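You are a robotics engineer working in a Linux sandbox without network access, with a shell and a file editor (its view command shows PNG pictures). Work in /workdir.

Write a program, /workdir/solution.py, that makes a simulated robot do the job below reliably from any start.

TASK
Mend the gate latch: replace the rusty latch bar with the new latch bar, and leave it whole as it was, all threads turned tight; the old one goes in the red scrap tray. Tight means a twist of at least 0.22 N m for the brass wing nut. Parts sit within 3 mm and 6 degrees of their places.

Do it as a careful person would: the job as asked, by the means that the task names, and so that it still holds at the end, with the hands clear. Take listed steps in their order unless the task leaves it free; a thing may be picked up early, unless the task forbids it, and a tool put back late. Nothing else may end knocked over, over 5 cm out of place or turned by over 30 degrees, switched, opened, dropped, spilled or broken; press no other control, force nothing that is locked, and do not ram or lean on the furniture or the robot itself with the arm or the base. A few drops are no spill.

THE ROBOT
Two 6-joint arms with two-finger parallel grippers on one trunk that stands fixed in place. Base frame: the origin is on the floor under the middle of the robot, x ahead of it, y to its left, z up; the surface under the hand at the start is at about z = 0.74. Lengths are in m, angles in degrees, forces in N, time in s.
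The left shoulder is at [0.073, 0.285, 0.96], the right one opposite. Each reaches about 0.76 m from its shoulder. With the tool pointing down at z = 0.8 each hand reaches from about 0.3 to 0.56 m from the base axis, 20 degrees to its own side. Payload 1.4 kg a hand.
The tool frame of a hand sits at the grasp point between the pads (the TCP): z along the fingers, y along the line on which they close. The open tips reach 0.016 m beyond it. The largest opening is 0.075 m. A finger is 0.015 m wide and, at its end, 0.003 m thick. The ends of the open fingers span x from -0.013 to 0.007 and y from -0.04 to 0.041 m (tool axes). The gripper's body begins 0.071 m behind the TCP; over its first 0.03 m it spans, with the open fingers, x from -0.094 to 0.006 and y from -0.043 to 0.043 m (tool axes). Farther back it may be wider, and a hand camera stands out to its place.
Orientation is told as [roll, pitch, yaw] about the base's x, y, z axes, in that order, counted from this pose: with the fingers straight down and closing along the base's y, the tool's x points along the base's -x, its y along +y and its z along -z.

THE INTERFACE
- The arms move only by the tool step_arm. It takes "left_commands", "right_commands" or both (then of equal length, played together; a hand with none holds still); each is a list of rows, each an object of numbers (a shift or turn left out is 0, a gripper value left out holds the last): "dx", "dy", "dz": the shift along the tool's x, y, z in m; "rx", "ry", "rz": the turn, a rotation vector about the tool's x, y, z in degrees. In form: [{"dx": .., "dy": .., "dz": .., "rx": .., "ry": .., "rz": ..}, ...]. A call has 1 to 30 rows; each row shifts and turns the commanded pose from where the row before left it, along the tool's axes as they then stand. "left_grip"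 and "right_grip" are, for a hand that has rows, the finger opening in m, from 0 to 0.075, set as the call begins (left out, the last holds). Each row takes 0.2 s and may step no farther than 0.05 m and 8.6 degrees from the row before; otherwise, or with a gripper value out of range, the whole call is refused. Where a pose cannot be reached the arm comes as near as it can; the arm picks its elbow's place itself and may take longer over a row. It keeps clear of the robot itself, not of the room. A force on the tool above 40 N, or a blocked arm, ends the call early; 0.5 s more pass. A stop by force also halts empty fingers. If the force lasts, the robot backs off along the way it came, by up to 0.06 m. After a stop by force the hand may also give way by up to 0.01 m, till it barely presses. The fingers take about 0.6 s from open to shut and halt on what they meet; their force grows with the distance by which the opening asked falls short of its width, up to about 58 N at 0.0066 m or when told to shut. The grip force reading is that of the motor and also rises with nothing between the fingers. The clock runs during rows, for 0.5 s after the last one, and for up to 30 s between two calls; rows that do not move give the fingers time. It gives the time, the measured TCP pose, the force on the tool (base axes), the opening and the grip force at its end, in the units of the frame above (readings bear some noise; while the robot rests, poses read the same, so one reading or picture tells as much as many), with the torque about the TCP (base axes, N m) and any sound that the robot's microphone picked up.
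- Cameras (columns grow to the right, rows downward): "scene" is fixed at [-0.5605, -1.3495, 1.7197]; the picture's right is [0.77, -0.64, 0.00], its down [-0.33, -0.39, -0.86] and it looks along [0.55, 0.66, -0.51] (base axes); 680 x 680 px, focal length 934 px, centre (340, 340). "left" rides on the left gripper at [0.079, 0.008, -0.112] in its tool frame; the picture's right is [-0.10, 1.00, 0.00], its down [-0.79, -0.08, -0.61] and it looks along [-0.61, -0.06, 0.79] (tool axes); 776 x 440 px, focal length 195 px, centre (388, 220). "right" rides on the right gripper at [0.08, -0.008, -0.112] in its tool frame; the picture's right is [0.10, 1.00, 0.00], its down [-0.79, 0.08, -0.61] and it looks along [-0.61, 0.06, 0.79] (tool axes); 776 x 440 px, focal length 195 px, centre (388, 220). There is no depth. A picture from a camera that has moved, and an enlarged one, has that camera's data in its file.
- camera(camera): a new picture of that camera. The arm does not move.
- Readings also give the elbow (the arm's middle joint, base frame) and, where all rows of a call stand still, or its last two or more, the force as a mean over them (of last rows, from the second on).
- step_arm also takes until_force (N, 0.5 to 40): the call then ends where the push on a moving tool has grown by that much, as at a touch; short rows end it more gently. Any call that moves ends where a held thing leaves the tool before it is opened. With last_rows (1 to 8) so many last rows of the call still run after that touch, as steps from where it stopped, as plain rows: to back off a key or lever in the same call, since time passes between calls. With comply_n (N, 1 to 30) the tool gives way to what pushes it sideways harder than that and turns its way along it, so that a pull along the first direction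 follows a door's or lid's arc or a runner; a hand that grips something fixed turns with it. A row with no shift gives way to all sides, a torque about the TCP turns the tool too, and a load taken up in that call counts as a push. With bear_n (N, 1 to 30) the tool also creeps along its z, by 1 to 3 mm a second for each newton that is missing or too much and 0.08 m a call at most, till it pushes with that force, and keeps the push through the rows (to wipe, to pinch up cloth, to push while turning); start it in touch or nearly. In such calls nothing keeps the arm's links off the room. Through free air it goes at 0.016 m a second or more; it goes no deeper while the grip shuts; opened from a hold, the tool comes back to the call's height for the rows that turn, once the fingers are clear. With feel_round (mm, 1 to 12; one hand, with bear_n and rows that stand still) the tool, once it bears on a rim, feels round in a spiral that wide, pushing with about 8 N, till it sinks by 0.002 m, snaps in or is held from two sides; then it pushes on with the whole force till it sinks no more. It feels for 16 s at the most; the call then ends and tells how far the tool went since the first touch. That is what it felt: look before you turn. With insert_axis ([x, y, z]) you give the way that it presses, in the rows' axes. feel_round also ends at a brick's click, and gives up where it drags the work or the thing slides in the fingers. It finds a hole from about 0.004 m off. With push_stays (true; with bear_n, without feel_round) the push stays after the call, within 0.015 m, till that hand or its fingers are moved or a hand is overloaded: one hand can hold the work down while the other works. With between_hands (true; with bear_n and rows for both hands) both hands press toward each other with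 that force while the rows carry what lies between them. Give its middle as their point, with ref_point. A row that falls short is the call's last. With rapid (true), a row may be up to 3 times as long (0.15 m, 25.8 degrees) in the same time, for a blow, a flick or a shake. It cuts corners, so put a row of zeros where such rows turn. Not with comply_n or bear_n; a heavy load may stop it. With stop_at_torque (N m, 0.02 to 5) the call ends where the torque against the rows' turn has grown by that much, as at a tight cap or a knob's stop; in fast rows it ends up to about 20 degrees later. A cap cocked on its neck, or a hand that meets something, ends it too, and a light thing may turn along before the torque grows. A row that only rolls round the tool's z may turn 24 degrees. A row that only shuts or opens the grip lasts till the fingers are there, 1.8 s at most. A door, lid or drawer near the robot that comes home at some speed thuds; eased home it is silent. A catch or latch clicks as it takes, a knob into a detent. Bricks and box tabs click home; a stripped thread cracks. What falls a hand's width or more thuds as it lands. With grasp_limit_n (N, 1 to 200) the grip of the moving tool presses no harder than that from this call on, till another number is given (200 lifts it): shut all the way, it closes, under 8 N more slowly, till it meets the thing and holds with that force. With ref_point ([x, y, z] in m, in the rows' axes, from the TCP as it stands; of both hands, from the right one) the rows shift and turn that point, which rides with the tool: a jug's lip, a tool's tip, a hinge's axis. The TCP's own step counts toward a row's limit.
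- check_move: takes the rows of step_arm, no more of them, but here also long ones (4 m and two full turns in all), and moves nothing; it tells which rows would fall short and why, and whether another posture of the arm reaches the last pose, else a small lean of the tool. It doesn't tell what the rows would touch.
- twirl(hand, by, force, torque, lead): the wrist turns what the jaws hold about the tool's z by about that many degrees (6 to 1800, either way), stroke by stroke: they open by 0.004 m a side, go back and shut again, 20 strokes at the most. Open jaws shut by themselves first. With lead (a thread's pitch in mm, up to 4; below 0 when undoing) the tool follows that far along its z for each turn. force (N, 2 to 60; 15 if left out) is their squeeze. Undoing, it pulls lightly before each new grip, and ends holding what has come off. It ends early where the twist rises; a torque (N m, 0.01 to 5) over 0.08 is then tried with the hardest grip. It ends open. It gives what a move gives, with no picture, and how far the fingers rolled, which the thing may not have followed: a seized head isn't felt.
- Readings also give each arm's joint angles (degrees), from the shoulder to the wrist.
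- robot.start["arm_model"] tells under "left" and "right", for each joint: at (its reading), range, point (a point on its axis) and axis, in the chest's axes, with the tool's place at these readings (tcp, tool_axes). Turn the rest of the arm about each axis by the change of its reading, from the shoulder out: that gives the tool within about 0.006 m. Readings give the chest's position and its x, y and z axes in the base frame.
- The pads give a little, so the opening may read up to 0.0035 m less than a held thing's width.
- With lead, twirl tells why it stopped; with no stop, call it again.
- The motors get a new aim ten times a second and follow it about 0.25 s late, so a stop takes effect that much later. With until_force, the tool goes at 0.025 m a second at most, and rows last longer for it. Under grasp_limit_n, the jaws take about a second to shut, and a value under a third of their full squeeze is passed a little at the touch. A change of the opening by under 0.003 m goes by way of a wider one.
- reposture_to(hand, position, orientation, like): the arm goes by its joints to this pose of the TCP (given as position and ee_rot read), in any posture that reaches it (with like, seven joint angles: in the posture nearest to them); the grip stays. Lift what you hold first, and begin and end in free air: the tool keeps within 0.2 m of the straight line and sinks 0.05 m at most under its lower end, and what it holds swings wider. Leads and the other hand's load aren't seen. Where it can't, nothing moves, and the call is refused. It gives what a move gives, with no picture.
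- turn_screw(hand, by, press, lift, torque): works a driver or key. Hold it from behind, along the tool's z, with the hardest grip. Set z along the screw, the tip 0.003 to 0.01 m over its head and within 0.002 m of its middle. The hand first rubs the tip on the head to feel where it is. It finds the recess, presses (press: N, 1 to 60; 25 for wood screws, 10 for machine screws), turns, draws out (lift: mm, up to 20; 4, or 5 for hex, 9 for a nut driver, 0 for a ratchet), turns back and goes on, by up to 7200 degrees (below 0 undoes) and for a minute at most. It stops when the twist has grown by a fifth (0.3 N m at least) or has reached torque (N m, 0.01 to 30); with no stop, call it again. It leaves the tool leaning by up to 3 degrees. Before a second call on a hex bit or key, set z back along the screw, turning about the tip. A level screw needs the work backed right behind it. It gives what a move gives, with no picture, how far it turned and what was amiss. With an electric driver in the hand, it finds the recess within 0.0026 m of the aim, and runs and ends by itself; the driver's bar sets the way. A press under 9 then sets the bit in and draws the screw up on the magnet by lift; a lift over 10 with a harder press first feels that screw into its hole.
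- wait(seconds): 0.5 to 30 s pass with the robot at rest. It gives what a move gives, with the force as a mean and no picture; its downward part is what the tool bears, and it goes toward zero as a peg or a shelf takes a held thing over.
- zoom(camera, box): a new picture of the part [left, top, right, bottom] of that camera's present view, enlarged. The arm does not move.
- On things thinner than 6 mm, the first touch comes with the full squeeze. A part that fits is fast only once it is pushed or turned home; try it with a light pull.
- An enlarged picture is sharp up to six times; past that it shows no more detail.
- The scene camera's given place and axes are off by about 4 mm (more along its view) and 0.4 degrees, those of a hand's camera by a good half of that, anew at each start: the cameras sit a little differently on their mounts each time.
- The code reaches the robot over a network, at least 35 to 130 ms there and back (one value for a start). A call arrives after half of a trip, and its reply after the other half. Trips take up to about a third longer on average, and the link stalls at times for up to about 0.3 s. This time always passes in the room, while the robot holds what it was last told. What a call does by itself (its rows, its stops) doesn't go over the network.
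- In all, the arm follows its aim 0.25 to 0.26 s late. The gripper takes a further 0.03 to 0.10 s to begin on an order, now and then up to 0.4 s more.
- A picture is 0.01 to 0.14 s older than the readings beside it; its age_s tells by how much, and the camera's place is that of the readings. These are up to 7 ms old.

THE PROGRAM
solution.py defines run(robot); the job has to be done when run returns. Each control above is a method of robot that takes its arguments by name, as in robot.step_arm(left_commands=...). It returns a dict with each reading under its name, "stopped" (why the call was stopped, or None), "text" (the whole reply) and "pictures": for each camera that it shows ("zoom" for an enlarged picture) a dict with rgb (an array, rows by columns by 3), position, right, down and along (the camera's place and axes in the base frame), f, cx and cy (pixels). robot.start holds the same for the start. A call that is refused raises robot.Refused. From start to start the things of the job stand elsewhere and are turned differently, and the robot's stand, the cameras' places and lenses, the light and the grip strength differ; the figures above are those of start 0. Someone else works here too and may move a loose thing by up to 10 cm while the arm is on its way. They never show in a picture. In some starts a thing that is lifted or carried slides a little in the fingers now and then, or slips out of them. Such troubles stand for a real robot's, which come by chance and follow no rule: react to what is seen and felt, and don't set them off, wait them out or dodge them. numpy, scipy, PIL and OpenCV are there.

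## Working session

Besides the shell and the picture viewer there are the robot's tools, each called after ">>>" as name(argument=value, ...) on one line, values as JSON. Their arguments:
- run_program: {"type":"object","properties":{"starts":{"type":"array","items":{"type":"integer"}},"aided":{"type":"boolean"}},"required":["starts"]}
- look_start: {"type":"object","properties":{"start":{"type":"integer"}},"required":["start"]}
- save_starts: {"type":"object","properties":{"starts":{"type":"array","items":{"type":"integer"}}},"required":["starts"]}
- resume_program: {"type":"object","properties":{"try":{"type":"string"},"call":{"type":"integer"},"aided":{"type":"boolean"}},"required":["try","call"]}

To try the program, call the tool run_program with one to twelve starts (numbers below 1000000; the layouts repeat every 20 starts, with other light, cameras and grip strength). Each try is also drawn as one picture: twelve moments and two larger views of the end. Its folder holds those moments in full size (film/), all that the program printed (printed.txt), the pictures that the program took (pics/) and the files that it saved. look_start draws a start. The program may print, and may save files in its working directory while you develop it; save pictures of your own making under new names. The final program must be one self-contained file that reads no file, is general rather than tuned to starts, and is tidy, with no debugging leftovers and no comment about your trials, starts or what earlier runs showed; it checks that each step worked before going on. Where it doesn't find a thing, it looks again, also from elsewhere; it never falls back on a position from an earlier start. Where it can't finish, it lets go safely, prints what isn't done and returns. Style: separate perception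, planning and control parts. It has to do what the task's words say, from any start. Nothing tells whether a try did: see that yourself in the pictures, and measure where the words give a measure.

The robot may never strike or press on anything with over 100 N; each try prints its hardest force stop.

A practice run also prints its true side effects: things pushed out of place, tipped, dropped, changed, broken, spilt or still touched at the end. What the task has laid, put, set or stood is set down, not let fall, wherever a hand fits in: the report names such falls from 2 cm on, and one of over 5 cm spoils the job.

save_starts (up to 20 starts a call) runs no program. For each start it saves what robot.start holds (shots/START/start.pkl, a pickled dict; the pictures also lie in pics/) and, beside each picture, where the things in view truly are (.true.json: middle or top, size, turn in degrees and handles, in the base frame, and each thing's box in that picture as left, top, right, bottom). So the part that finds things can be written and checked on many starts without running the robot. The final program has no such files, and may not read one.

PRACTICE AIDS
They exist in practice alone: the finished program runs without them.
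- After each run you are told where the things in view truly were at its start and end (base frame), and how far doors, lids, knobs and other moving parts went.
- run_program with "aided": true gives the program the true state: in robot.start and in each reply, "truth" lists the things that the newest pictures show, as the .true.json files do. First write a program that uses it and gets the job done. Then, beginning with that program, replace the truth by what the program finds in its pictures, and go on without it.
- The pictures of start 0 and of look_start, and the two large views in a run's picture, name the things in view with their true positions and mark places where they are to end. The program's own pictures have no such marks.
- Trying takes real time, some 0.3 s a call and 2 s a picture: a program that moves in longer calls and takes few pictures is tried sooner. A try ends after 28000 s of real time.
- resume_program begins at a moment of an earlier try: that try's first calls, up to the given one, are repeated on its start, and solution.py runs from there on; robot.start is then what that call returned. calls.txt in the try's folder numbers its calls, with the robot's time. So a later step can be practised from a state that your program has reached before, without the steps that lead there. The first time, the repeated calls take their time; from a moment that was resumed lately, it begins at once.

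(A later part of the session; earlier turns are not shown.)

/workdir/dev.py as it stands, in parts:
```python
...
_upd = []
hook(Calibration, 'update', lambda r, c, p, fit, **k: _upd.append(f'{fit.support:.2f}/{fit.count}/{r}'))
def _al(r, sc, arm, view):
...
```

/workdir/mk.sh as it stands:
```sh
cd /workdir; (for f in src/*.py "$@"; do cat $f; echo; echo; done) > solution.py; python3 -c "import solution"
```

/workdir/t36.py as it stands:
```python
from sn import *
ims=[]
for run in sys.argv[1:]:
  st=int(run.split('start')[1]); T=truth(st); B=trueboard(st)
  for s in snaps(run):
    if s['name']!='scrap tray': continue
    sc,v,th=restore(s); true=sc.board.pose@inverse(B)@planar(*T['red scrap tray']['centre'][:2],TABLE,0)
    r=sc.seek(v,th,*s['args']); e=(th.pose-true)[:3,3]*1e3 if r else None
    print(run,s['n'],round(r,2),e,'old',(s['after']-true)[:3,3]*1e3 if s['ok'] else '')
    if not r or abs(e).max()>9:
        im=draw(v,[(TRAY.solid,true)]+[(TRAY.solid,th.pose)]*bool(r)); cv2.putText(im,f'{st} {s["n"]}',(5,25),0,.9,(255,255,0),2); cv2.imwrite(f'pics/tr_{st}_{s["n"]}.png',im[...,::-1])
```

>>> run_program(starts=[49,50,52,56,45,58,40,41,44,51,53,57], aided=true)

```text
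start 49: the program ran to its end; ended at 0 s after 0 calls; force stops 0; side effects: none; picture: runs/011_start49/film.png
truly, at the start (base frame, m): latch board middle [0.245, -0.131, 0.772], turned -82.0 degrees; new latch bar middle [0.269, -0.455, 0.758], turned 147.0 degrees; iron rosette middle [0.227, -0.007, 0.789], turned -82.0 degrees; guide strap middle [0.253, -0.185, 0.79], turned 8.0 degrees; brass wing nut middle [0.227, -0.007, 0.803], turned -82.0 degrees; brass wing nut middle [0.219, -0.19, 0.805], turned -82.0 degrees; brass wing nut middle [0.286, -0.18, 0.805], turned -82.0 degrees; rusty latch bar middle [0.243, -0.121, 0.795], turned -82.0 degrees; red scrap tray top [0.29, 0.115, 0.744], turned -90.0 degrees; gate latch leaflet middle [0.472, -0.197, 0.888], turned -91.0 degrees; red scrap tray middle [0.29, 0.115, 0.755], turned -90.0 degrees; beeswax candle middle [0.185, 0.364, 0.783], turned -90.0 degrees; beeswax candle middle [0.185, 0.412, 0.783], turned -90.0 degrees
truly, at the end (base frame, m): latch board middle [0.245, -0.131, 0.772], turned -82.0 degrees; new latch bar middle [0.269, -0.455, 0.758], turned 147.0 degrees; iron rosette middle [0.227, -0.007, 0.789], turned -82.0 degrees; guide strap middle [0.253, -0.185, 0.79], turned 8.0 degrees; brass wing nut middle [0.227, -0.007, 0.803], turned -82.0 degrees; brass wing nut middle [0.219, -0.19, 0.805], turned -82.0 degrees; brass wing nut middle [0.286, -0.18, 0.805], turned -82.0 degrees; rusty latch bar middle [0.243, -0.121, 0.795], turned -82.0 degrees; red scrap tray top [0.29, 0.115, 0.744], turned -90.0 degrees; gate latch leaflet middle [0.472, -0.197, 0.888], turned -91.0 degrees; red scrap tray middle [0.29, 0.115, 0.755], turned -90.0 degrees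; beeswax candle middle [0.185, 0.364, 0.783], turned -90.0 degrees; beeswax candle middle [0.185, 0.412, 0.783], turned -90.0 degrees
ution.py", line 1620, in __init__
    self.arms = {side: Arm(robot, side, self.scene.calibration) for side in Calibration.SIDES}
                       ~~~^^^^^^^^^^^^^^^^^^^^^^^^^^^^^^^^^^^^^
  File "solution.py", line 1486, in __init__
    calibration.anchor(self)
    ~~~~~~~~~~~~~~~~~~^^^^^^
  File "solution.py", line 795, in anchor
    self.update(predict, Fit(ahead, information=np.diag(spread(2.5, 2, 90, 90) ** -2)), np.inf)
    ~~~~~~~~~~~^^^^^^^^^^^^^^^^^^^^^^^^^^^^^^^^^^^^^^^^^^^^^^^^^^^^^^^^^^^^^^^^^^^^^^^^^^^^^^^^
  File "solution.py", line 2209, in g
    if after: after(r, *a, **k)
              ~~~~~^^^^^^^^^^^^
TypeError: <lambda>() takes 4 positional arguments but 5 were given


calls 0 pics 0 clock 0 cpu 0

start 50: the program ran to its end; ended at 0 s after 0 calls; force stops 0; side effects: none; picture: runs/011_start50/film.png
truly, at the start (base frame, m): latch board middle [0.241, -0.116, 0.772], turned -112.0 degrees; new latch bar middle [0.314, -0.42, 0.758], turned -37.0 degrees; iron rosette middle [0.287, 0.001, 0.789], turned -112.0 degrees; guide strap middle [0.221, -0.167, 0.79], turned -22.0 degrees; brass wing nut middle [0.287, 0.001, 0.803], turned -112.0 degrees; brass wing nut middle [0.189, -0.154, 0.805], turned -112.0 degrees; brass wing nut middle [0.252, -0.179, 0.805], turned -112.0 degrees; rusty latch bar middle [0.245, -0.106, 0.795], turned -112.0 degrees; red scrap tray top [0.29, 0.215, 0.744], turned -90.0 degrees; gate latch leaflet middle [0.467, -0.081, 0.888], turned -85.0 degrees; red scrap tray middle [0.29, 0.215, 0.755], turned -90.0 degrees; beeswax candle middle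 [0.185, 0.464, 0.783], turned -90.0 degrees
truly, at the end (base frame, m): latch board middle [0.241, -0.116, 0.772], turned -112.0 degrees; new latch bar middle [0.314, -0.42, 0.758], turned -37.0 degrees; iron rosette middle [0.287, 0.001, 0.789], turned -112.0 degrees; guide strap middle [0.221, -0.167, 0.79], turned -22.0 degrees; brass wing nut middle [0.287, 0.001, 0.803], turned -112.0 degrees; brass wing nut middle [0.189, -0.154, 0.805], turned -112.0 degrees; brass wing nut middle [0.252, -0.179, 0.805], turned -112.0 degrees; rusty latch bar middle [0.245, -0.106, 0.795], turned -112.0 degrees; red scrap tray top [0.29, 0.215, 0.744], turned -90.0 degrees; gate latch leaflet middle [0.467, -0.081, 0.888], turned -85.0 degrees; red scrap tray middle [0.29, 0.215, 0.755], turned -90.0 degrees; beeswax candle middle [0.185, 0.464, 0.783], turned -90.0 degrees
ution.py", line 1620, in __init__
    self.arms = {side: Arm(robot, side, self.scene.calibration) for side in Calibration.SIDES}
                       ~~~^^^^^^^^^^^^^^^^^^^^^^^^^^^^^^^^^^^^^
  File "solution.py", line 1486, in __init__
    calibration.anchor(self)
    ~~~~~~~~~~~~~~~~~~^^^^^^
  File "solution.py", line 795, in anchor
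    self.update(predict, Fit(ahead, information=np.diag(spread(2.5, 2, 90, 90) ** -2)), np.inf)
    ~~~~~~~~~~~^^^^^^^^^^^^^^^^^^^^^^^^^^^^^^^^^^^^^^^^^^^^^^^^^^^^^^^^^^^^^^^^^^^^^^^^^^^^^^^^
  File "solution.py", line 2209, in g
    if after: after(r, *a, **k)
              ~~~~~^^^^^^^^^^^^
TypeError: <lambda>() takes 4 positional arguments but 5 were given


calls 0 pics 0 clock 0 cpu 0

start 52: the program ran to its end; ended at 0 s after 0 calls; force stops 0; side effects: none; picture: runs/011_start52/film.png
truly, at the start (base frame, m): latch board middle [0.251, -0.141, 0.772], turned -63.0 degrees; new latch bar middle [0.255, -0.462, 0.758], turned -64.0 degrees; iron rosette middle [0.195, -0.029, 0.789], turned -63.0 degrees; guide strap middle [0.276, -0.19, 0.79], turned 27.0 degrees; brass wing nut middle [0.195, -0.029, 0.803], turned -63.0 degrees; brass wing nut middle [0.245, -0.205, 0.805], turned -63.0 degrees; brass wing nut middle [0.306, -0.175, 0.805], turned -63.0 degrees; rusty latch bar middle [0.247, -0.132, 0.795], turned -63.0 degrees; red scrap tray top [0.29, 0.115, 0.744], turned -90.0 degrees; red scrap tray middle [0.29, 0.115, 0.755], turned -90.0 degrees; gate latch leaflet middle [0.466, -0.181, 0.888], turned -92.0 degrees; beeswax candle middle [0.185, 0.364, 0.783], turned -90.0 degrees; beeswax candle middle [0.185, 0.412, 0.783], turned -90.0 degrees
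truly, at the end (base frame, m): latch board middle [0.251, -0.141, 0.772], turned -63.0 degrees; new latch bar middle [0.255, -0.462, 0.758], turned -64.0 degrees; iron rosette middle [0.195, -0.029, 0.789], turned -63.0 degrees; guide strap middle [0.276, -0.19, 0.79], turned 27.0 degrees; brass wing nut middle [0.195, -0.029, 0.803], turned -63.0 degrees; brass wing nut middle [0.245, -0.205, 0.805], turned -63.0 degrees; brass wing nut middle [0.306, -0.175, 0.805], turned -63.0 degrees; rusty latch bar middle [0.247, -0.132, 0.795], turned -63.0 degrees; red scrap tray top [0.29, 0.115, 0.744], turned -90.0 degrees; red scrap tray middle [0.29, 0.115, 0.755], turned -90.0 degrees; gate latch leaflet middle [0.466, -0.181, 0.888], turned -92.0 degrees; beeswax candle middle [0.185, 0.364, 0.783], turned -90.0 degrees; beeswax candle middle [0.185, 0.412, 0.783], turned -90.0 degrees
ution.py", line 1620, in __init__
    self.arms = {side: Arm(robot, side, self.scene.calibration) for side in Calibration.SIDES}
                       ~~~^^^^^^^^^^^^^^^^^^^^^^^^^^^^^^^^^^^^^
  File "solution.py", line 1486, in __init__
    calibration.anchor(self)
    ~~~~~~~~~~~~~~~~~~^^^^^^
  File "solution.py", line 795, in anchor
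    self.update(predict, Fit(ahead, information=np.diag(spread(2.5, 2, 90, 90) ** -2)), np.inf)
    ~~~~~~~~~~~^^^^^^^^^^^^^^^^^^^^^^^^^^^^^^^^^^^^^^^^^^^^^^^^^^^^^^^^^^^^^^^^^^^^^^^^^^^^^^^^
  File "solution.py", line 2209, in g
    if after: after(r, *a, **k)
              ~~~~~^^^^^^^^^^^^
TypeError: <lambda>() takes 4 positional arguments but 5 were given


calls 0 pics 0 clock 0 cpu 0

start 56: the program ran to its end; ended at 0 s after 0 calls; force stops 0; side effects: none; picture: runs/011_start56/film.png
truly, at the start (base frame, m): latch board middle [0.253, -0.139, 0.772], turned -74.0 degrees; new latch bar middle [0.316, -0.45, 0.758], turned -7.0 degrees; iron rosette middle [0.22, -0.019, 0.789], turned -74.0 degrees; guide strap middle [0.268, -0.192, 0.79], turned 16.0 degrees; brass wing nut middle [0.22, -0.019, 0.803], turned -74.0 degrees; brass wing nut middle [0.235, -0.201, 0.805], turned -74.0 degrees; brass wing nut middle [0.301, -0.183, 0.805], turned -74.0 degrees; rusty latch bar middle [0.251, -0.129, 0.795], turned -74.0 degrees; red scrap tray top [0.29, 0.115, 0.744], turned -90.0 degrees; red scrap tray middle [0.29, 0.115, 0.755], turned -90.0 degrees; gate latch leaflet middle [0.475, -0.182, 0.888], turned -92.0 degrees; beeswax candle middle [0.185, 0.364, 0.783], turned -90.0 degrees; beeswax candle middle [0.185, 0.412, 0.783], turned -90.0 degrees
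truly, at the end (base frame, m): latch board middle [0.253, -0.139, 0.772], turned -74.0 degrees; new latch bar middle [0.316, -0.45, 0.758], turned -7.0 degrees; iron rosette middle [0.22, -0.019, 0.789], turned -74.0 degrees; guide strap middle [0.268, -0.192, 0.79], turned 16.0 degrees; brass wing nut middle [0.22, -0.019, 0.803], turned -74.0 degrees; brass wing nut middle [0.235, -0.201, 0.805], turned -74.0 degrees; brass wing nut middle [0.301, -0.183, 0.805], turned -74.0 degrees; rusty latch bar middle [0.251, -0.129, 0.795], turned -74.0 degrees; red scrap tray top [0.29, 0.115, 0.744], turned -90.0 degrees; red scrap tray middle [0.29, 0.115, 0.755], turned -90.0 degrees; gate latch leaflet middle [0.475, -0.182, 0.888], turned -92.0 degrees; beeswax candle middle [0.185, 0.364, 0.783], turned -90.0 degrees; beeswax candle middle [0.185, 0.412, 0.783], turned -90.0 degrees
ution.py", line 1620, in __init__
    self.arms = {side: Arm(robot, side, self.scene.calibration) for side in Calibration.SIDES}
                       ~~~^^^^^^^^^^^^^^^^^^^^^^^^^^^^^^^^^^^^^
  File "solution.py", line 1486, in __init__
    calibration.anchor(self)
    ~~~~~~~~~~~~~~~~~~^^^^^^
  File "solution.py", line 795, in anchor
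    self.update(predict, Fit(ahead, information=np.diag(spread(2.5, 2, 90, 90) ** -2)), np.inf)
    ~~~~~~~~~~~^^^^^^^^^^^^^^^^^^^^^^^^^^^^^^^^^^^^^^^^^^^^^^^^^^^^^^^^^^^^^^^^^^^^^^^^^^^^^^^^
  File "solution.py", line 2209, in g
    if after: after(r, *a, **k)
              ~~~~~^^^^^^^^^^^^
TypeError: <lambda>() takes 4 positional arguments but 5 were given


calls 0 pics 0 clock 0 cpu 0

start 45: the program ran to its end; ended at 0 s after 0 calls; force stops 0; side effects: none; picture: runs/011_start45/film.png
truly, at the start (base frame, m): latch board middle [0.265, -0.156, 0.772], turned -116.0 degrees; new latch bar middle [0.267, -0.396, 0.758], turned 5.0 degrees; iron rosette middle [0.32, -0.043, 0.789], turned -116.0 degrees; guide strap middle [0.24, -0.205, 0.79], turned -26.0 degrees; brass wing nut middle [0.32, -0.043, 0.803], turned -116.0 degrees; brass wing nut middle [0.21, -0.19, 0.805], turned -116.0 degrees; brass wing nut middle [0.271, -0.22, 0.805], turned -116.0 degrees; rusty latch bar middle [0.269, -0.147, 0.795], turned -116.0 degrees; red scrap tray top [0.29, 0.115, 0.744], turned -90.0 degrees; red scrap tray middle [0.29, 0.115, 0.755], turned -90.0 degrees; gate latch leaflet middle [0.474, -0.175, 0.888], turned -90.0 degrees; beeswax candle middle [0.185, 0.364, 0.783], turned -90.0 degrees; beeswax candle middle [0.185, 0.412, 0.783], turned -90.0 degrees
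truly, at the end (base frame, m): latch board middle [0.265, -0.156, 0.772], turned -116.0 degrees; new latch bar middle [0.267, -0.396, 0.758], turned 5.0 degrees; iron rosette middle [0.32, -0.043, 0.789], turned -116.0 degrees; guide strap middle [0.24, -0.205, 0.79], turned -26.0 degrees; brass wing nut middle [0.32, -0.043, 0.803], turned -116.0 degrees; brass wing nut middle [0.21, -0.19, 0.805], turned -116.0 degrees; brass wing nut middle [0.271, -0.22, 0.805], turned -116.0 degrees; rusty latch bar middle [0.269, -0.147, 0.795], turned -116.0 degrees; red scrap tray top [0.29, 0.115, 0.744], turned -90.0 degrees; red scrap tray middle [0.29, 0.115, 0.755], turned -90.0 degrees; gate latch leaflet middle [0.474, -0.175, 0.888], turned -90.0 degrees; beeswax candle middle [0.185, 0.364, 0.783], turned -90.0 degrees; beeswax candle middle [0.185, 0.412, 0.783], turned -90.0 degrees
ution.py", line 1620, in __init__
    self.arms = {side: Arm(robot, side, self.scene.calibration) for side in Calibration.SIDES}
                       ~~~^^^^^^^^^^^^^^^^^^^^^^^^^^^^^^^^^^^^^
  File "solution.py", line 1486, in __init__
    calibration.anchor(self)
    ~~~~~~~~~~~~~~~~~~^^^^^^
  File "solution.py", line 795, in anchor
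    self.update(predict, Fit(ahead, information=np.diag(spread(2.5, 2, 90, 90) ** -2)), np.inf)
    ~~~~~~~~~~~^^^^^^^^^^^^^^^^^^^^^^^^^^^^^^^^^^^^^^^^^^^^^^^^^^^^^^^^^^^^^^^^^^^^^^^^^^^^^^^^
  File "solution.py", line 2209, in g
    if after: after(r, *a, **k)
              ~~~~~^^^^^^^^^^^^
TypeError: <lambda>() takes 4 positional arguments but 5 were given


calls 0 pics 0 clock 0 cpu 0

start 58: the program ran to its end; ended at 0 s after 0 calls; force stops 0; side effects: none; picture: runs/011_start58/film.png
truly, at the start (base frame, m): latch board middle [0.356, -0.249, 0.772], turned -95.0 degrees; new latch bar middle [0.368, -0.482, 0.758], turned -12.0 degrees; iron rosette middle [0.367, -0.125, 0.789], turned -95.0 degrees; guide strap middle [0.351, -0.304, 0.79], turned -5.0 degrees; brass wing nut middle [0.367, -0.125, 0.803], turned -95.0 degrees; brass wing nut middle [0.317, -0.301, 0.805], turned -95.0 degrees; brass wing nut middle [0.385, -0.307, 0.805], turned -95.0 degrees; rusty latch bar middle [0.357, -0.239, 0.795], turned -95.0 degrees; red scrap tray top [0.39, 0.065, 0.744], turned -90.0 degrees; red scrap tray middle [0.39, 0.065, 0.755], turned -90.0 degrees; gate latch leaflet middle [0.574, -0.225, 0.888], turned -90.0 degrees; beeswax candle middle [0.285, 0.314, 0.783], turned -90.0 degrees; beeswax candle middle [0.285, 0.362, 0.783], turned -90.0 degrees
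truly, at the end (base frame, m): latch board middle [0.356, -0.249, 0.772], turned -95.0 degrees; new latch bar middle [0.368, -0.482, 0.758], turned -12.0 degrees; iron rosette middle [0.367, -0.125, 0.789], turned -95.0 degrees; guide strap middle [0.351, -0.304, 0.79], turned -5.0 degrees; brass wing nut middle [0.367, -0.125, 0.803], turned -95.0 degrees; brass wing nut middle [0.317, -0.301, 0.805], turned -95.0 degrees; brass wing nut middle [0.385, -0.307, 0.805], turned -95.0 degrees; rusty latch bar middle [0.357, -0.239, 0.795], turned -95.0 degrees; red scrap tray top [0.39, 0.065, 0.744], turned -90.0 degrees; red scrap tray middle [0.39, 0.065, 0.755], turned -90.0 degrees; gate latch leaflet middle [0.574, -0.225, 0.888], turned -90.0 degrees; beeswax candle middle [0.285, 0.314, 0.783], turned -90.0 degrees; beeswax candle middle [0.285, 0.362, 0.783], turned -90.0 degrees
ution.py", line 1620, in __init__
    self.arms = {side: Arm(robot, side, self.scene.calibration) for side in Calibration.SIDES}
                       ~~~^^^^^^^^^^^^^^^^^^^^^^^^^^^^^^^^^^^^^
  File "solution.py", line 1486, in __init__
    calibration.anchor(self)
    ~~~~~~~~~~~~~~~~~~^^^^^^
  File "solution.py", line 795, in anchor
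    self.update(predict, Fit(ahead, information=np.diag(spread(2.5, 2, 90, 90) ** -2)), np.inf)
    ~~~~~~~~~~~^^^^^^^^^^^^^^^^^^^^^^^^^^^^^^^^^^^^^^^^^^^^^^^^^^^^^^^^^^^^^^^^^^^^^^^^^^^^^^^^
  File "solution.py", line 2209, in g
    if after: after(r, *a, **k)
              ~~~~~^^^^^^^^^^^^
TypeError: <lambda>() takes 4 positional arguments but 5 were given


calls 0 pics 0 clock 0 cpu 0

start 40: the program ran to its end; ended at 0 s after 0 calls; force stops 0; side effects: none; picture: runs/011_start40/film.png
truly, at the start (base frame, m): latch board middle [0.378, -0.193, 0.772], turned -96.0 degrees; new latch bar middle [0.396, -0.507, 0.758], turned 48.0 degrees; iron rosette middle [0.392, -0.068, 0.789], turned -96.0 degrees; guide strap middle [0.372, -0.247, 0.79], turned -6.0 degrees; brass wing nut middle [0.392, -0.068, 0.803], turned -96.0 degrees; brass wing nut middle [0.338, -0.244, 0.805], turned -96.0 degrees; brass wing nut middle [0.406, -0.251, 0.805], turned -96.0 degrees; rusty latch bar middle [0.379, -0.183, 0.795], turned -96.0 degrees; red scrap tray top [0.39, 0.065, 0.744], turned -90.0 degrees; red scrap tray middle [0.39, 0.065, 0.755], turned -90.0 degrees; beeswax candle middle [0.285, 0.314, 0.783], turned -90.0 degrees; gate latch leaflet middle [0.575, -0.241, 0.888], turned -88.0 degrees; beeswax candle middle [0.285, 0.362, 0.783], turned -90.0 degrees; brass spacer middle [0.155, 0.35, 0.757], turned -90.0 degrees; beeswax candle middle [0.285, 0.41, 0.783], turned -90.0 degrees; beeswax candle middle [0.285, 0.458, 0.783], turned -90.0 degrees
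truly, at the end (base frame, m): latch board middle [0.378, -0.193, 0.772], turned -96.0 degrees; new latch bar middle [0.396, -0.507, 0.758], turned 48.0 degrees; iron rosette middle [0.392, -0.068, 0.789], turned -96.0 degrees; guide strap middle [0.372, -0.247, 0.79], turned -6.0 degrees; brass wing nut middle [0.392, -0.068, 0.803], turned -96.0 degrees; brass wing nut middle [0.338, -0.244, 0.805], turned -96.0 degrees; brass wing nut middle [0.406, -0.251, 0.805], turned -96.0 degrees; rusty latch bar middle [0.379, -0.183, 0.795], turned -96.0 degrees; red scrap tray top [0.39, 0.065, 0.744], turned -90.0 degrees; red scrap tray middle [0.39, 0.065, 0.755], turned -90.0 degrees; beeswax candle middle [0.285, 0.314, 0.783], turned -90.0 degrees; gate latch leaflet middle [0.575, -0.241, 0.888], turned -88.0 degrees; beeswax candle middle [0.285, 0.362, 0.783], turned -90.0 degrees; brass spacer middle [0.155, 0.35, 0.757], turned -90.0 degrees; beeswax candle middle [0.285, 0.41, 0.783], turned -90.0 degrees; beeswax candle middle [0.285, 0.458, 0.783], turned -90.0 degrees
ution.py", line 1620, in __init__
    self.arms = {side: Arm(robot, side, self.scene.calibration) for side in Calibration.SIDES}
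                       ~~~^^^^^^^^^^^^^^^^^^^^^^^^^^^^^^^^^^^^^
  File "solution.py", line 1486, in __init__
    calibration.anchor(self)
    ~~~~~~~~~~~~~~~~~~^^^^^^
  File "solution.py", line 795, in anchor
    self.update(predict, Fit(ahead, information=np.diag(spread(2.5, 2, 90, 90) ** -2)), np.inf)
    ~~~~~~~~~~~^^^^^^^^^^^^^^^^^^^^^^^^^^^^^^^^^^^^^^^^^^^^^^^^^^^^^^^^^^^^^^^^^^^^^^^^^^^^^^^^
  File "solution.py", line 2209, in g
    if after: after(r, *a, **k)
              ~~~~~^^^^^^^^^^^^
TypeError: <lambda>() takes 4 positional arguments but 5 were given


calls 0 pics 0 clock 0 cpu 0

start 41: the program ran to its end; ended at 0 s after 0 calls; force stops 0; side effects: none; picture: runs/011_start41/film.png
truly, at the start (base frame, m): latch board middle [0.347, -0.125, 0.772], turned -112.0 degrees; new latch bar middle [0.427, -0.416, 0.758], turned 2.0 degrees; iron rosette middle [0.395, -0.01, 0.789], turned -112.0 degrees; guide strap middle [0.327, -0.176, 0.79], turned -22.0 degrees; brass wing nut middle [0.395, -0.01, 0.803], turned -112.0 degrees; brass wing nut middle [0.295, -0.163, 0.805], turned -112.0 degrees; brass wing nut middle [0.358, -0.189, 0.805], turned -112.0 degrees; rusty latch bar middle [0.351, -0.116, 0.795], turned -112.0 degrees; red scrap tray top [0.39, 0.165, 0.744], turned -90.0 degrees; gate latch leaflet middle [0.574, -0.117, 0.888], turned -89.0 degrees; red scrap tray middle [0.39, 0.165, 0.755], turned -90.0 degrees; beeswax candle middle [0.285, 0.414, 0.783], turned -90.0 degrees; beeswax candle middle [0.285, 0.462, 0.783], turned -90.0 degrees
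truly, at the end (base frame, m): latch board middle [0.347, -0.125, 0.772], turned -112.0 degrees; new latch bar middle [0.427, -0.416, 0.758], turned 2.0 degrees; iron rosette middle [0.395, -0.01, 0.789], turned -112.0 degrees; guide strap middle [0.327, -0.176, 0.79], turned -22.0 degrees; brass wing nut middle [0.395, -0.01, 0.803], turned -112.0 degrees; brass wing nut middle [0.295, -0.163, 0.805], turned -112.0 degrees; brass wing nut middle [0.358, -0.189, 0.805], turned -112.0 degrees; rusty latch bar middle [0.351, -0.116, 0.795], turned -112.0 degrees; red scrap tray top [0.39, 0.165, 0.744], turned -90.0 degrees; gate latch leaflet middle [0.574, -0.117, 0.888], turned -89.0 degrees; red scrap tray middle [0.39, 0.165, 0.755], turned -90.0 degrees; beeswax candle middle [0.285, 0.414, 0.783], turned -90.0 degrees; beeswax candle middle [0.285, 0.462, 0.783], turned -90.0 degrees
ution.py", line 1620, in __init__
    self.arms = {side: Arm(robot, side, self.scene.calibration) for side in Calibration.SIDES}
                       ~~~^^^^^^^^^^^^^^^^^^^^^^^^^^^^^^^^^^^^^
  File "solution.py", line 1486, in __init__
    calibration.anchor(self)
    ~~~~~~~~~~~~~~~~~~^^^^^^
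  File "solution.py", line 795, in anchor
    self.update(predict, Fit(ahead, information=np.diag(spread(2.5, 2, 90, 90) ** -2)), np.inf)
    ~~~~~~~~~~~^^^^^^^^^^^^^^^^^^^^^^^^^^^^^^^^^^^^^^^^^^^^^^^^^^^^^^^^^^^^^^^^^^^^^^^^^^^^^^^^
  File "solution.py", line 2209, in g
    if after: after(r, *a, **k)
              ~~~~~^^^^^^^^^^^^
TypeError: <lambda>() takes 4 positional arguments but 5 were given


calls 0 pics 0 clock 0 cpu 0

start 44: the program ran to its end; ended at 0 s after 0 calls; force stops 0; side effects: none; picture: runs/011_start44/film.png
truly, at the start (base frame, m): latch board middle [0.301, -0.058, 0.772], turned -82.0 degrees; new latch bar middle [0.3, -0.296, 0.758], turned -1.0 degrees; iron rosette middle [0.283, 0.066, 0.789], turned -82.0 degrees; guide strap middle [0.308, -0.113, 0.79], turned 8.0 degrees; brass wing nut middle [0.283, 0.066, 0.803], turned -82.0 degrees; brass wing nut middle [0.275, -0.117, 0.805], turned -82.0 degrees; brass wing nut middle [0.342, -0.108, 0.805], turned -82.0 degrees; rusty latch bar middle [0.299, -0.048, 0.795], turned -82.0 degrees; red scrap tray top [0.34, 0.215, 0.744], turned -90.0 degrees; gate latch leaflet middle [0.515, -0.101, 0.888], turned -90.0 degrees; red scrap tray middle [0.34, 0.215, 0.755], turned -90.0 degrees; beeswax candle middle [0.235, 0.464, 0.783], turned -90.0 degrees
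truly, at the end (base frame, m): latch board middle [0.301, -0.058, 0.772], turned -82.0 degrees; new latch bar middle [0.3, -0.296, 0.758], turned -1.0 degrees; iron rosette middle [0.283, 0.066, 0.789], turned -82.0 degrees; guide strap middle [0.308, -0.113, 0.79], turned 8.0 degrees; brass wing nut middle [0.283, 0.066, 0.803], turned -82.0 degrees; brass wing nut middle [0.275, -0.117, 0.805], turned -82.0 degrees; brass wing nut middle [0.342, -0.108, 0.805], turned -82.0 degrees; rusty latch bar middle [0.299, -0.048, 0.795], turned -82.0 degrees; red scrap tray top [0.34, 0.215, 0.744], turned -90.0 degrees; gate latch leaflet middle [0.515, -0.101, 0.888], turned -90.0 degrees; red scrap tray middle [0.34, 0.215, 0.755], turned -90.0 degrees; beeswax candle middle [0.235, 0.464, 0.783], turned -90.0 degrees
ution.py", line 1620, in __init__
    self.arms = {side: Arm(robot, side, self.scene.calibration) for side in Calibration.SIDES}
                       ~~~^^^^^^^^^^^^^^^^^^^^^^^^^^^^^^^^^^^^^
  File "solution.py", line 1486, in __init__
    calibration.anchor(self)
    ~~~~~~~~~~~~~~~~~~^^^^^^
  File "solution.py", line 795, in anchor
    self.update(predict, Fit(ahead, information=np.diag(spread(2.5, 2, 90, 90) ** -2)), np.inf)
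    ~~~~~~~~~~~^^^^^^^^^^^^^^^^^^^^^^^^^^^^^^^^^^^^^^^^^^^^^^^^^^^^^^^^^^^^^^^^^^^^^^^^^^^^^^^^
  File "solution.py", line 2209, in g
    if after: after(r, *a, **k)
              ~~~~~^^^^^^^^^^^^
TypeError: <lambda>() takes 4 positional arguments but 5 were given


calls 0 pics 0 clock 0 cpu 0

start 51: the program ran to its end; ended at 0 s after 0 calls; force stops 0; side effects: none; picture: runs/011_start51/film.png
truly, at the start (base frame, m): latch board middle [0.358, -0.081, 0.772], turned -61.0 degrees; new latch bar middle [0.421, -0.375, 0.758], turned -14.0 degrees; iron rosette middle [0.297, 0.028, 0.789], turned -61.0 degrees; guide strap middle [0.385, -0.129, 0.79], turned 29.0 degrees; brass wing nut middle [0.297, 0.028, 0.803], turned -61.0 degrees; brass wing nut middle [0.355, -0.146, 0.805], turned -61.0 degrees; brass wing nut middle [0.415, -0.112, 0.805], turned -61.0 degrees; rusty latch bar middle [0.353, -0.072, 0.795], turned -61.0 degrees; red scrap tray top [0.39, 0.215, 0.744], turned -90.0 degrees; red scrap tray middle [0.39, 0.215, 0.755], turned -90.0 degrees; gate latch leaflet middle [0.581, -0.083, 0.888], turned -92.0 degrees; beeswax candle middle [0.285, 0.464, 0.783], turned -90.0 degrees; beeswax candle middle [0.285, 0.512, 0.783], turned -90.0 degrees
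truly, at the end (base frame, m): latch board middle [0.358, -0.081, 0.772], turned -61.0 degrees; new latch bar middle [0.421, -0.375, 0.758], turned -14.0 degrees; iron rosette middle [0.297, 0.028, 0.789], turned -61.0 degrees; guide strap middle [0.385, -0.129, 0.79], turned 29.0 degrees; brass wing nut middle [0.297, 0.028, 0.803], turned -61.0 degrees; brass wing nut middle [0.355, -0.146, 0.805], turned -61.0 degrees; brass wing nut middle [0.415, -0.112, 0.805], turned -61.0 degrees; rusty latch bar middle [0.353, -0.072, 0.795], turned -61.0 degrees; red scrap tray top [0.39, 0.215, 0.744], turned -90.0 degrees; red scrap tray middle [0.39, 0.215, 0.755], turned -90.0 degrees; gate latch leaflet middle [0.581, -0.083, 0.888], turned -92.0 degrees; beeswax candle middle [0.285, 0.464, 0.783], turned -90.0 degrees; beeswax candle middle [0.285, 0.512, 0.783], turned -90.0 degrees
ution.py", line 1620, in __init__
    self.arms = {side: Arm(robot, side, self.scene.calibration) for side in Calibration.SIDES}
                       ~~~^^^^^^^^^^^^^^^^^^^^^^^^^^^^^^^^^^^^^
  File "solution.py", line 1486, in __init__
    calibration.anchor(self)
    ~~~~~~~~~~~~~~~~~~^^^^^^
  File "solution.py", line 795, in anchor
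    self.update(predict, Fit(ahead, information=np.diag(spread(2.5, 2, 90, 90) ** -2)), np.inf)
    ~~~~~~~~~~~^^^^^^^^^^^^^^^^^^^^^^^^^^^^^^^^^^^^^^^^^^^^^^^^^^^^^^^^^^^^^^^^^^^^^^^^^^^^^^^^
  File "solution.py", line 2209, in g
    if after: after(r, *a, **k)
              ~~~~~^^^^^^^^^^^^
TypeError: <lambda>() takes 4 positional arguments but 5 were given


calls 0 pics 0 clock 0 cpu 0

start 53: the program ran to its end; ended at 0 s after 0 calls; force stops 0; side effects: none; picture: runs/011_start53/film.png
truly, at the start (base frame, m): latch board middle [0.43, -0.139, 0.772], turned -92.0 degrees; new latch bar middle [0.404, -0.409, 0.758], turned 0.0 degrees; iron rosette middle [0.435, -0.014, 0.789], turned -92.0 degrees; guide strap middle [0.428, -0.194, 0.79], turned -2.0 degrees; brass wing nut middle [0.435, -0.014, 0.803], turned -92.0 degrees; brass wing nut middle [0.394, -0.193, 0.805], turned -92.0 degrees; brass wing nut middle [0.462, -0.195, 0.805], turned -92.0 degrees; rusty latch bar middle [0.431, -0.129, 0.795], turned -92.0 degrees; red scrap tray top [0.44, 0.165, 0.744], turned -90.0 degrees; gate latch leaflet middle [0.619, -0.127, 0.888], turned -94.0 degrees; red scrap tray middle [0.44, 0.165, 0.755], turned -90.0 degrees; beeswax candle middle [0.335, 0.414, 0.783], turned -90.0 degrees; beeswax candle middle [0.335, 0.462, 0.783], turned -90.0 degrees; brass spacer middle [0.205, 0.45, 0.757], turned -90.0 degrees; brass candle cup middle [0.06, 0.415, 0.757], turned -90.0 degrees
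truly, at the end (base frame, m): latch board middle [0.43, -0.139, 0.772], turned -92.0 degrees; new latch bar middle [0.404, -0.409, 0.758], turned 0.0 degrees; iron rosette middle [0.435, -0.014, 0.789], turned -92.0 degrees; guide strap middle [0.428, -0.194, 0.79], turned -2.0 degrees; brass wing nut middle [0.435, -0.014, 0.803], turned -92.0 degrees; brass wing nut middle [0.394, -0.193, 0.805], turned -92.0 degrees; brass wing nut middle [0.462, -0.195, 0.805], turned -92.0 degrees; rusty latch bar middle [0.431, -0.129, 0.795], turned -92.0 degrees; red scrap tray top [0.44, 0.165, 0.744], turned -90.0 degrees; gate latch leaflet middle [0.619, -0.127, 0.888], turned -94.0 degrees; red scrap tray middle [0.44, 0.165, 0.755], turned -90.0 degrees; beeswax candle middle [0.335, 0.414, 0.783], turned -90.0 degrees; beeswax candle middle [0.335, 0.462, 0.783], turned -90.0 degrees; brass spacer middle [0.205, 0.45, 0.757], turned -90.0 degrees; brass candle cup middle [0.06, 0.415, 0.757], turned -90.0 degrees
ution.py", line 1620, in __init__
    self.arms = {side: Arm(robot, side, self.scene.calibration) for side in Calibration.SIDES}
                       ~~~^^^^^^^^^^^^^^^^^^^^^^^^^^^^^^^^^^^^^
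  File "solution.py", line 1486, in __init__
    calibration.anchor(self)
    ~~~~~~~~~~~~~~~~~~^^^^^^
  File "solution.py", line 795, in anchor
    self.update(predict, Fit(ahead, information=np.diag(spread(2.5, 2, 90, 90) ** -2)), np.inf)
    ~~~~~~~~~~~^^^^^^^^^^^^^^^^^^^^^^^^^^^^^^^^^^^^^^^^^^^^^^^^^^^^^^^^^^^^^^^^^^^^^^^^^^^^^^^^
  File "solution.py", line 2209, in g
    if after: after(r, *a, **k)
              ~~~~~^^^^^^^^^^^^
TypeError: <lambda>() takes 4 positional arguments but 5 were given


calls 0 pics 0 clock 0 cpu 0

start 57: the program ran to its end; ended at 0 s after 0 calls; force stops 0; side effects: none; picture: runs/011_start57/film.png
truly, at the start (base frame, m): latch board middle [0.408, -0.137, 0.772], turned -82.0 degrees; new latch bar middle [0.404, -0.405, 0.758], turned 23.0 degrees; iron rosette middle [0.39, -0.013, 0.789], turned -82.0 degrees; guide strap middle [0.415, -0.192, 0.79], turned 8.0 degrees; brass wing nut middle [0.39, -0.013, 0.803], turned -82.0 degrees; brass wing nut middle [0.382, -0.196, 0.805], turned -82.0 degrees; brass wing nut middle [0.449, -0.187, 0.805], turned -82.0 degrees; rusty latch bar middle [0.406, -0.127, 0.795], turned -82.0 degrees; red scrap tray top [0.44, 0.115, 0.744], turned -90.0 degrees; red scrap tray middle [0.44, 0.115, 0.755], turned -90.0 degrees; gate latch leaflet middle [0.625, -0.198, 0.888], turned -89.0 degrees; beeswax candle middle [0.335, 0.364, 0.783], turned -90.0 degrees; beeswax candle middle [0.335, 0.412, 0.783], turned -90.0 degrees; brass spacer middle [0.205, 0.4, 0.757], turned -90.0 degrees; beeswax candle middle [0.335, 0.46, 0.783], turned -90.0 degrees; beeswax candle middle [0.335, 0.508, 0.783], turned -90.0 degrees
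truly, at the end (base frame, m): latch board middle [0.408, -0.137, 0.772], turned -82.0 degrees; new latch bar middle [0.404, -0.405, 0.758], turned 23.0 degrees; iron rosette middle [0.39, -0.013, 0.789], turned -82.0 degrees; guide strap middle [0.415, -0.192, 0.79], turned 8.0 degrees; brass wing nut middle [0.39, -0.013, 0.803], turned -82.0 degrees; brass wing nut middle [0.382, -0.196, 0.805], turned -82.0 degrees; brass wing nut middle [0.449, -0.187, 0.805], turned -82.0 degrees; rusty latch bar middle [0.406, -0.127, 0.795], turned -82.0 degrees; red scrap tray top [0.44, 0.115, 0.744], turned -90.0 degrees; red scrap tray middle [0.44, 0.115, 0.755], turned -90.0 degrees; gate latch leaflet middle [0.625, -0.198, 0.888], turned -89.0 degrees; beeswax candle middle [0.335, 0.364, 0.783], turned -90.0 degrees; beeswax candle middle [0.335, 0.412, 0.783], turned -90.0 degrees; brass spacer middle [0.205, 0.4, 0.757], turned -90.0 degrees; beeswax candle middle [0.335, 0.46, 0.783], turned -90.0 degrees; beeswax candle middle [0.335, 0.508, 0.783], turned -90.0 degrees
ution.py", line 1620, in __init__
    self.arms = {side: Arm(robot, side, self.scene.calibration) for side in Calibration.SIDES}
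                       ~~~^^^^^^^^^^^^^^^^^^^^^^^^^^^^^^^^^^^^^
  File "solution.py", line 1486, in __init__
    calibration.anchor(self)
    ~~~~~~~~~~~~~~~~~~^^^^^^
  File "solution.py", line 795, in anchor
    self.update(predict, Fit(ahead, information=np.diag(spread(2.5, 2, 90, 90) ** -2)), np.inf)
    ~~~~~~~~~~~^^^^^^^^^^^^^^^^^^^^^^^^^^^^^^^^^^^^^^^^^^^^^^^^^^^^^^^^^^^^^^^^^^^^^^^^^^^^^^^^
  File "solution.py", line 2209, in g
    if after: after(r, *a, **k)
              ~~~~~^^^^^^^^^^^^
TypeError: <lambda>() takes 4 positional arguments but 5 were given


calls 0 pics 0 clock 0 cpu 0
```

```bash
cd /workdir; sed -i 's/lambda r, c, p, fit, \*\*k: _upd/lambda r, c, p, fit, *a, **k: _upd/' dev.py; rm -rf runs/011_*; cat > go.sh <<'E'
# build with extras and smoke-test that very build
cd /workdir; sh mk.sh "$@" && python3 mock.py 0 && python3 t24.py 30 010_start25 && python3 t36.py 010_start30
E
sh go.sh dev.py
```

```text
0 OK 1113s p172 cpu11 (0.85, 8) [] {}
010_start25 [-0.1 -2.2 -0.3] 1 1 1 2 1 1 2 S1 2 2 2 1 2 1 2 1
      [-0.3  0.4 -0.1 -0.2  0.1  2.2] [-0.2  0.2  0.2 -1.2 -0.8 -0.5]
010_start30 13 0.98 [-2.1  5.4  0. ] old [ 6.8  6.6 -9.7]
```

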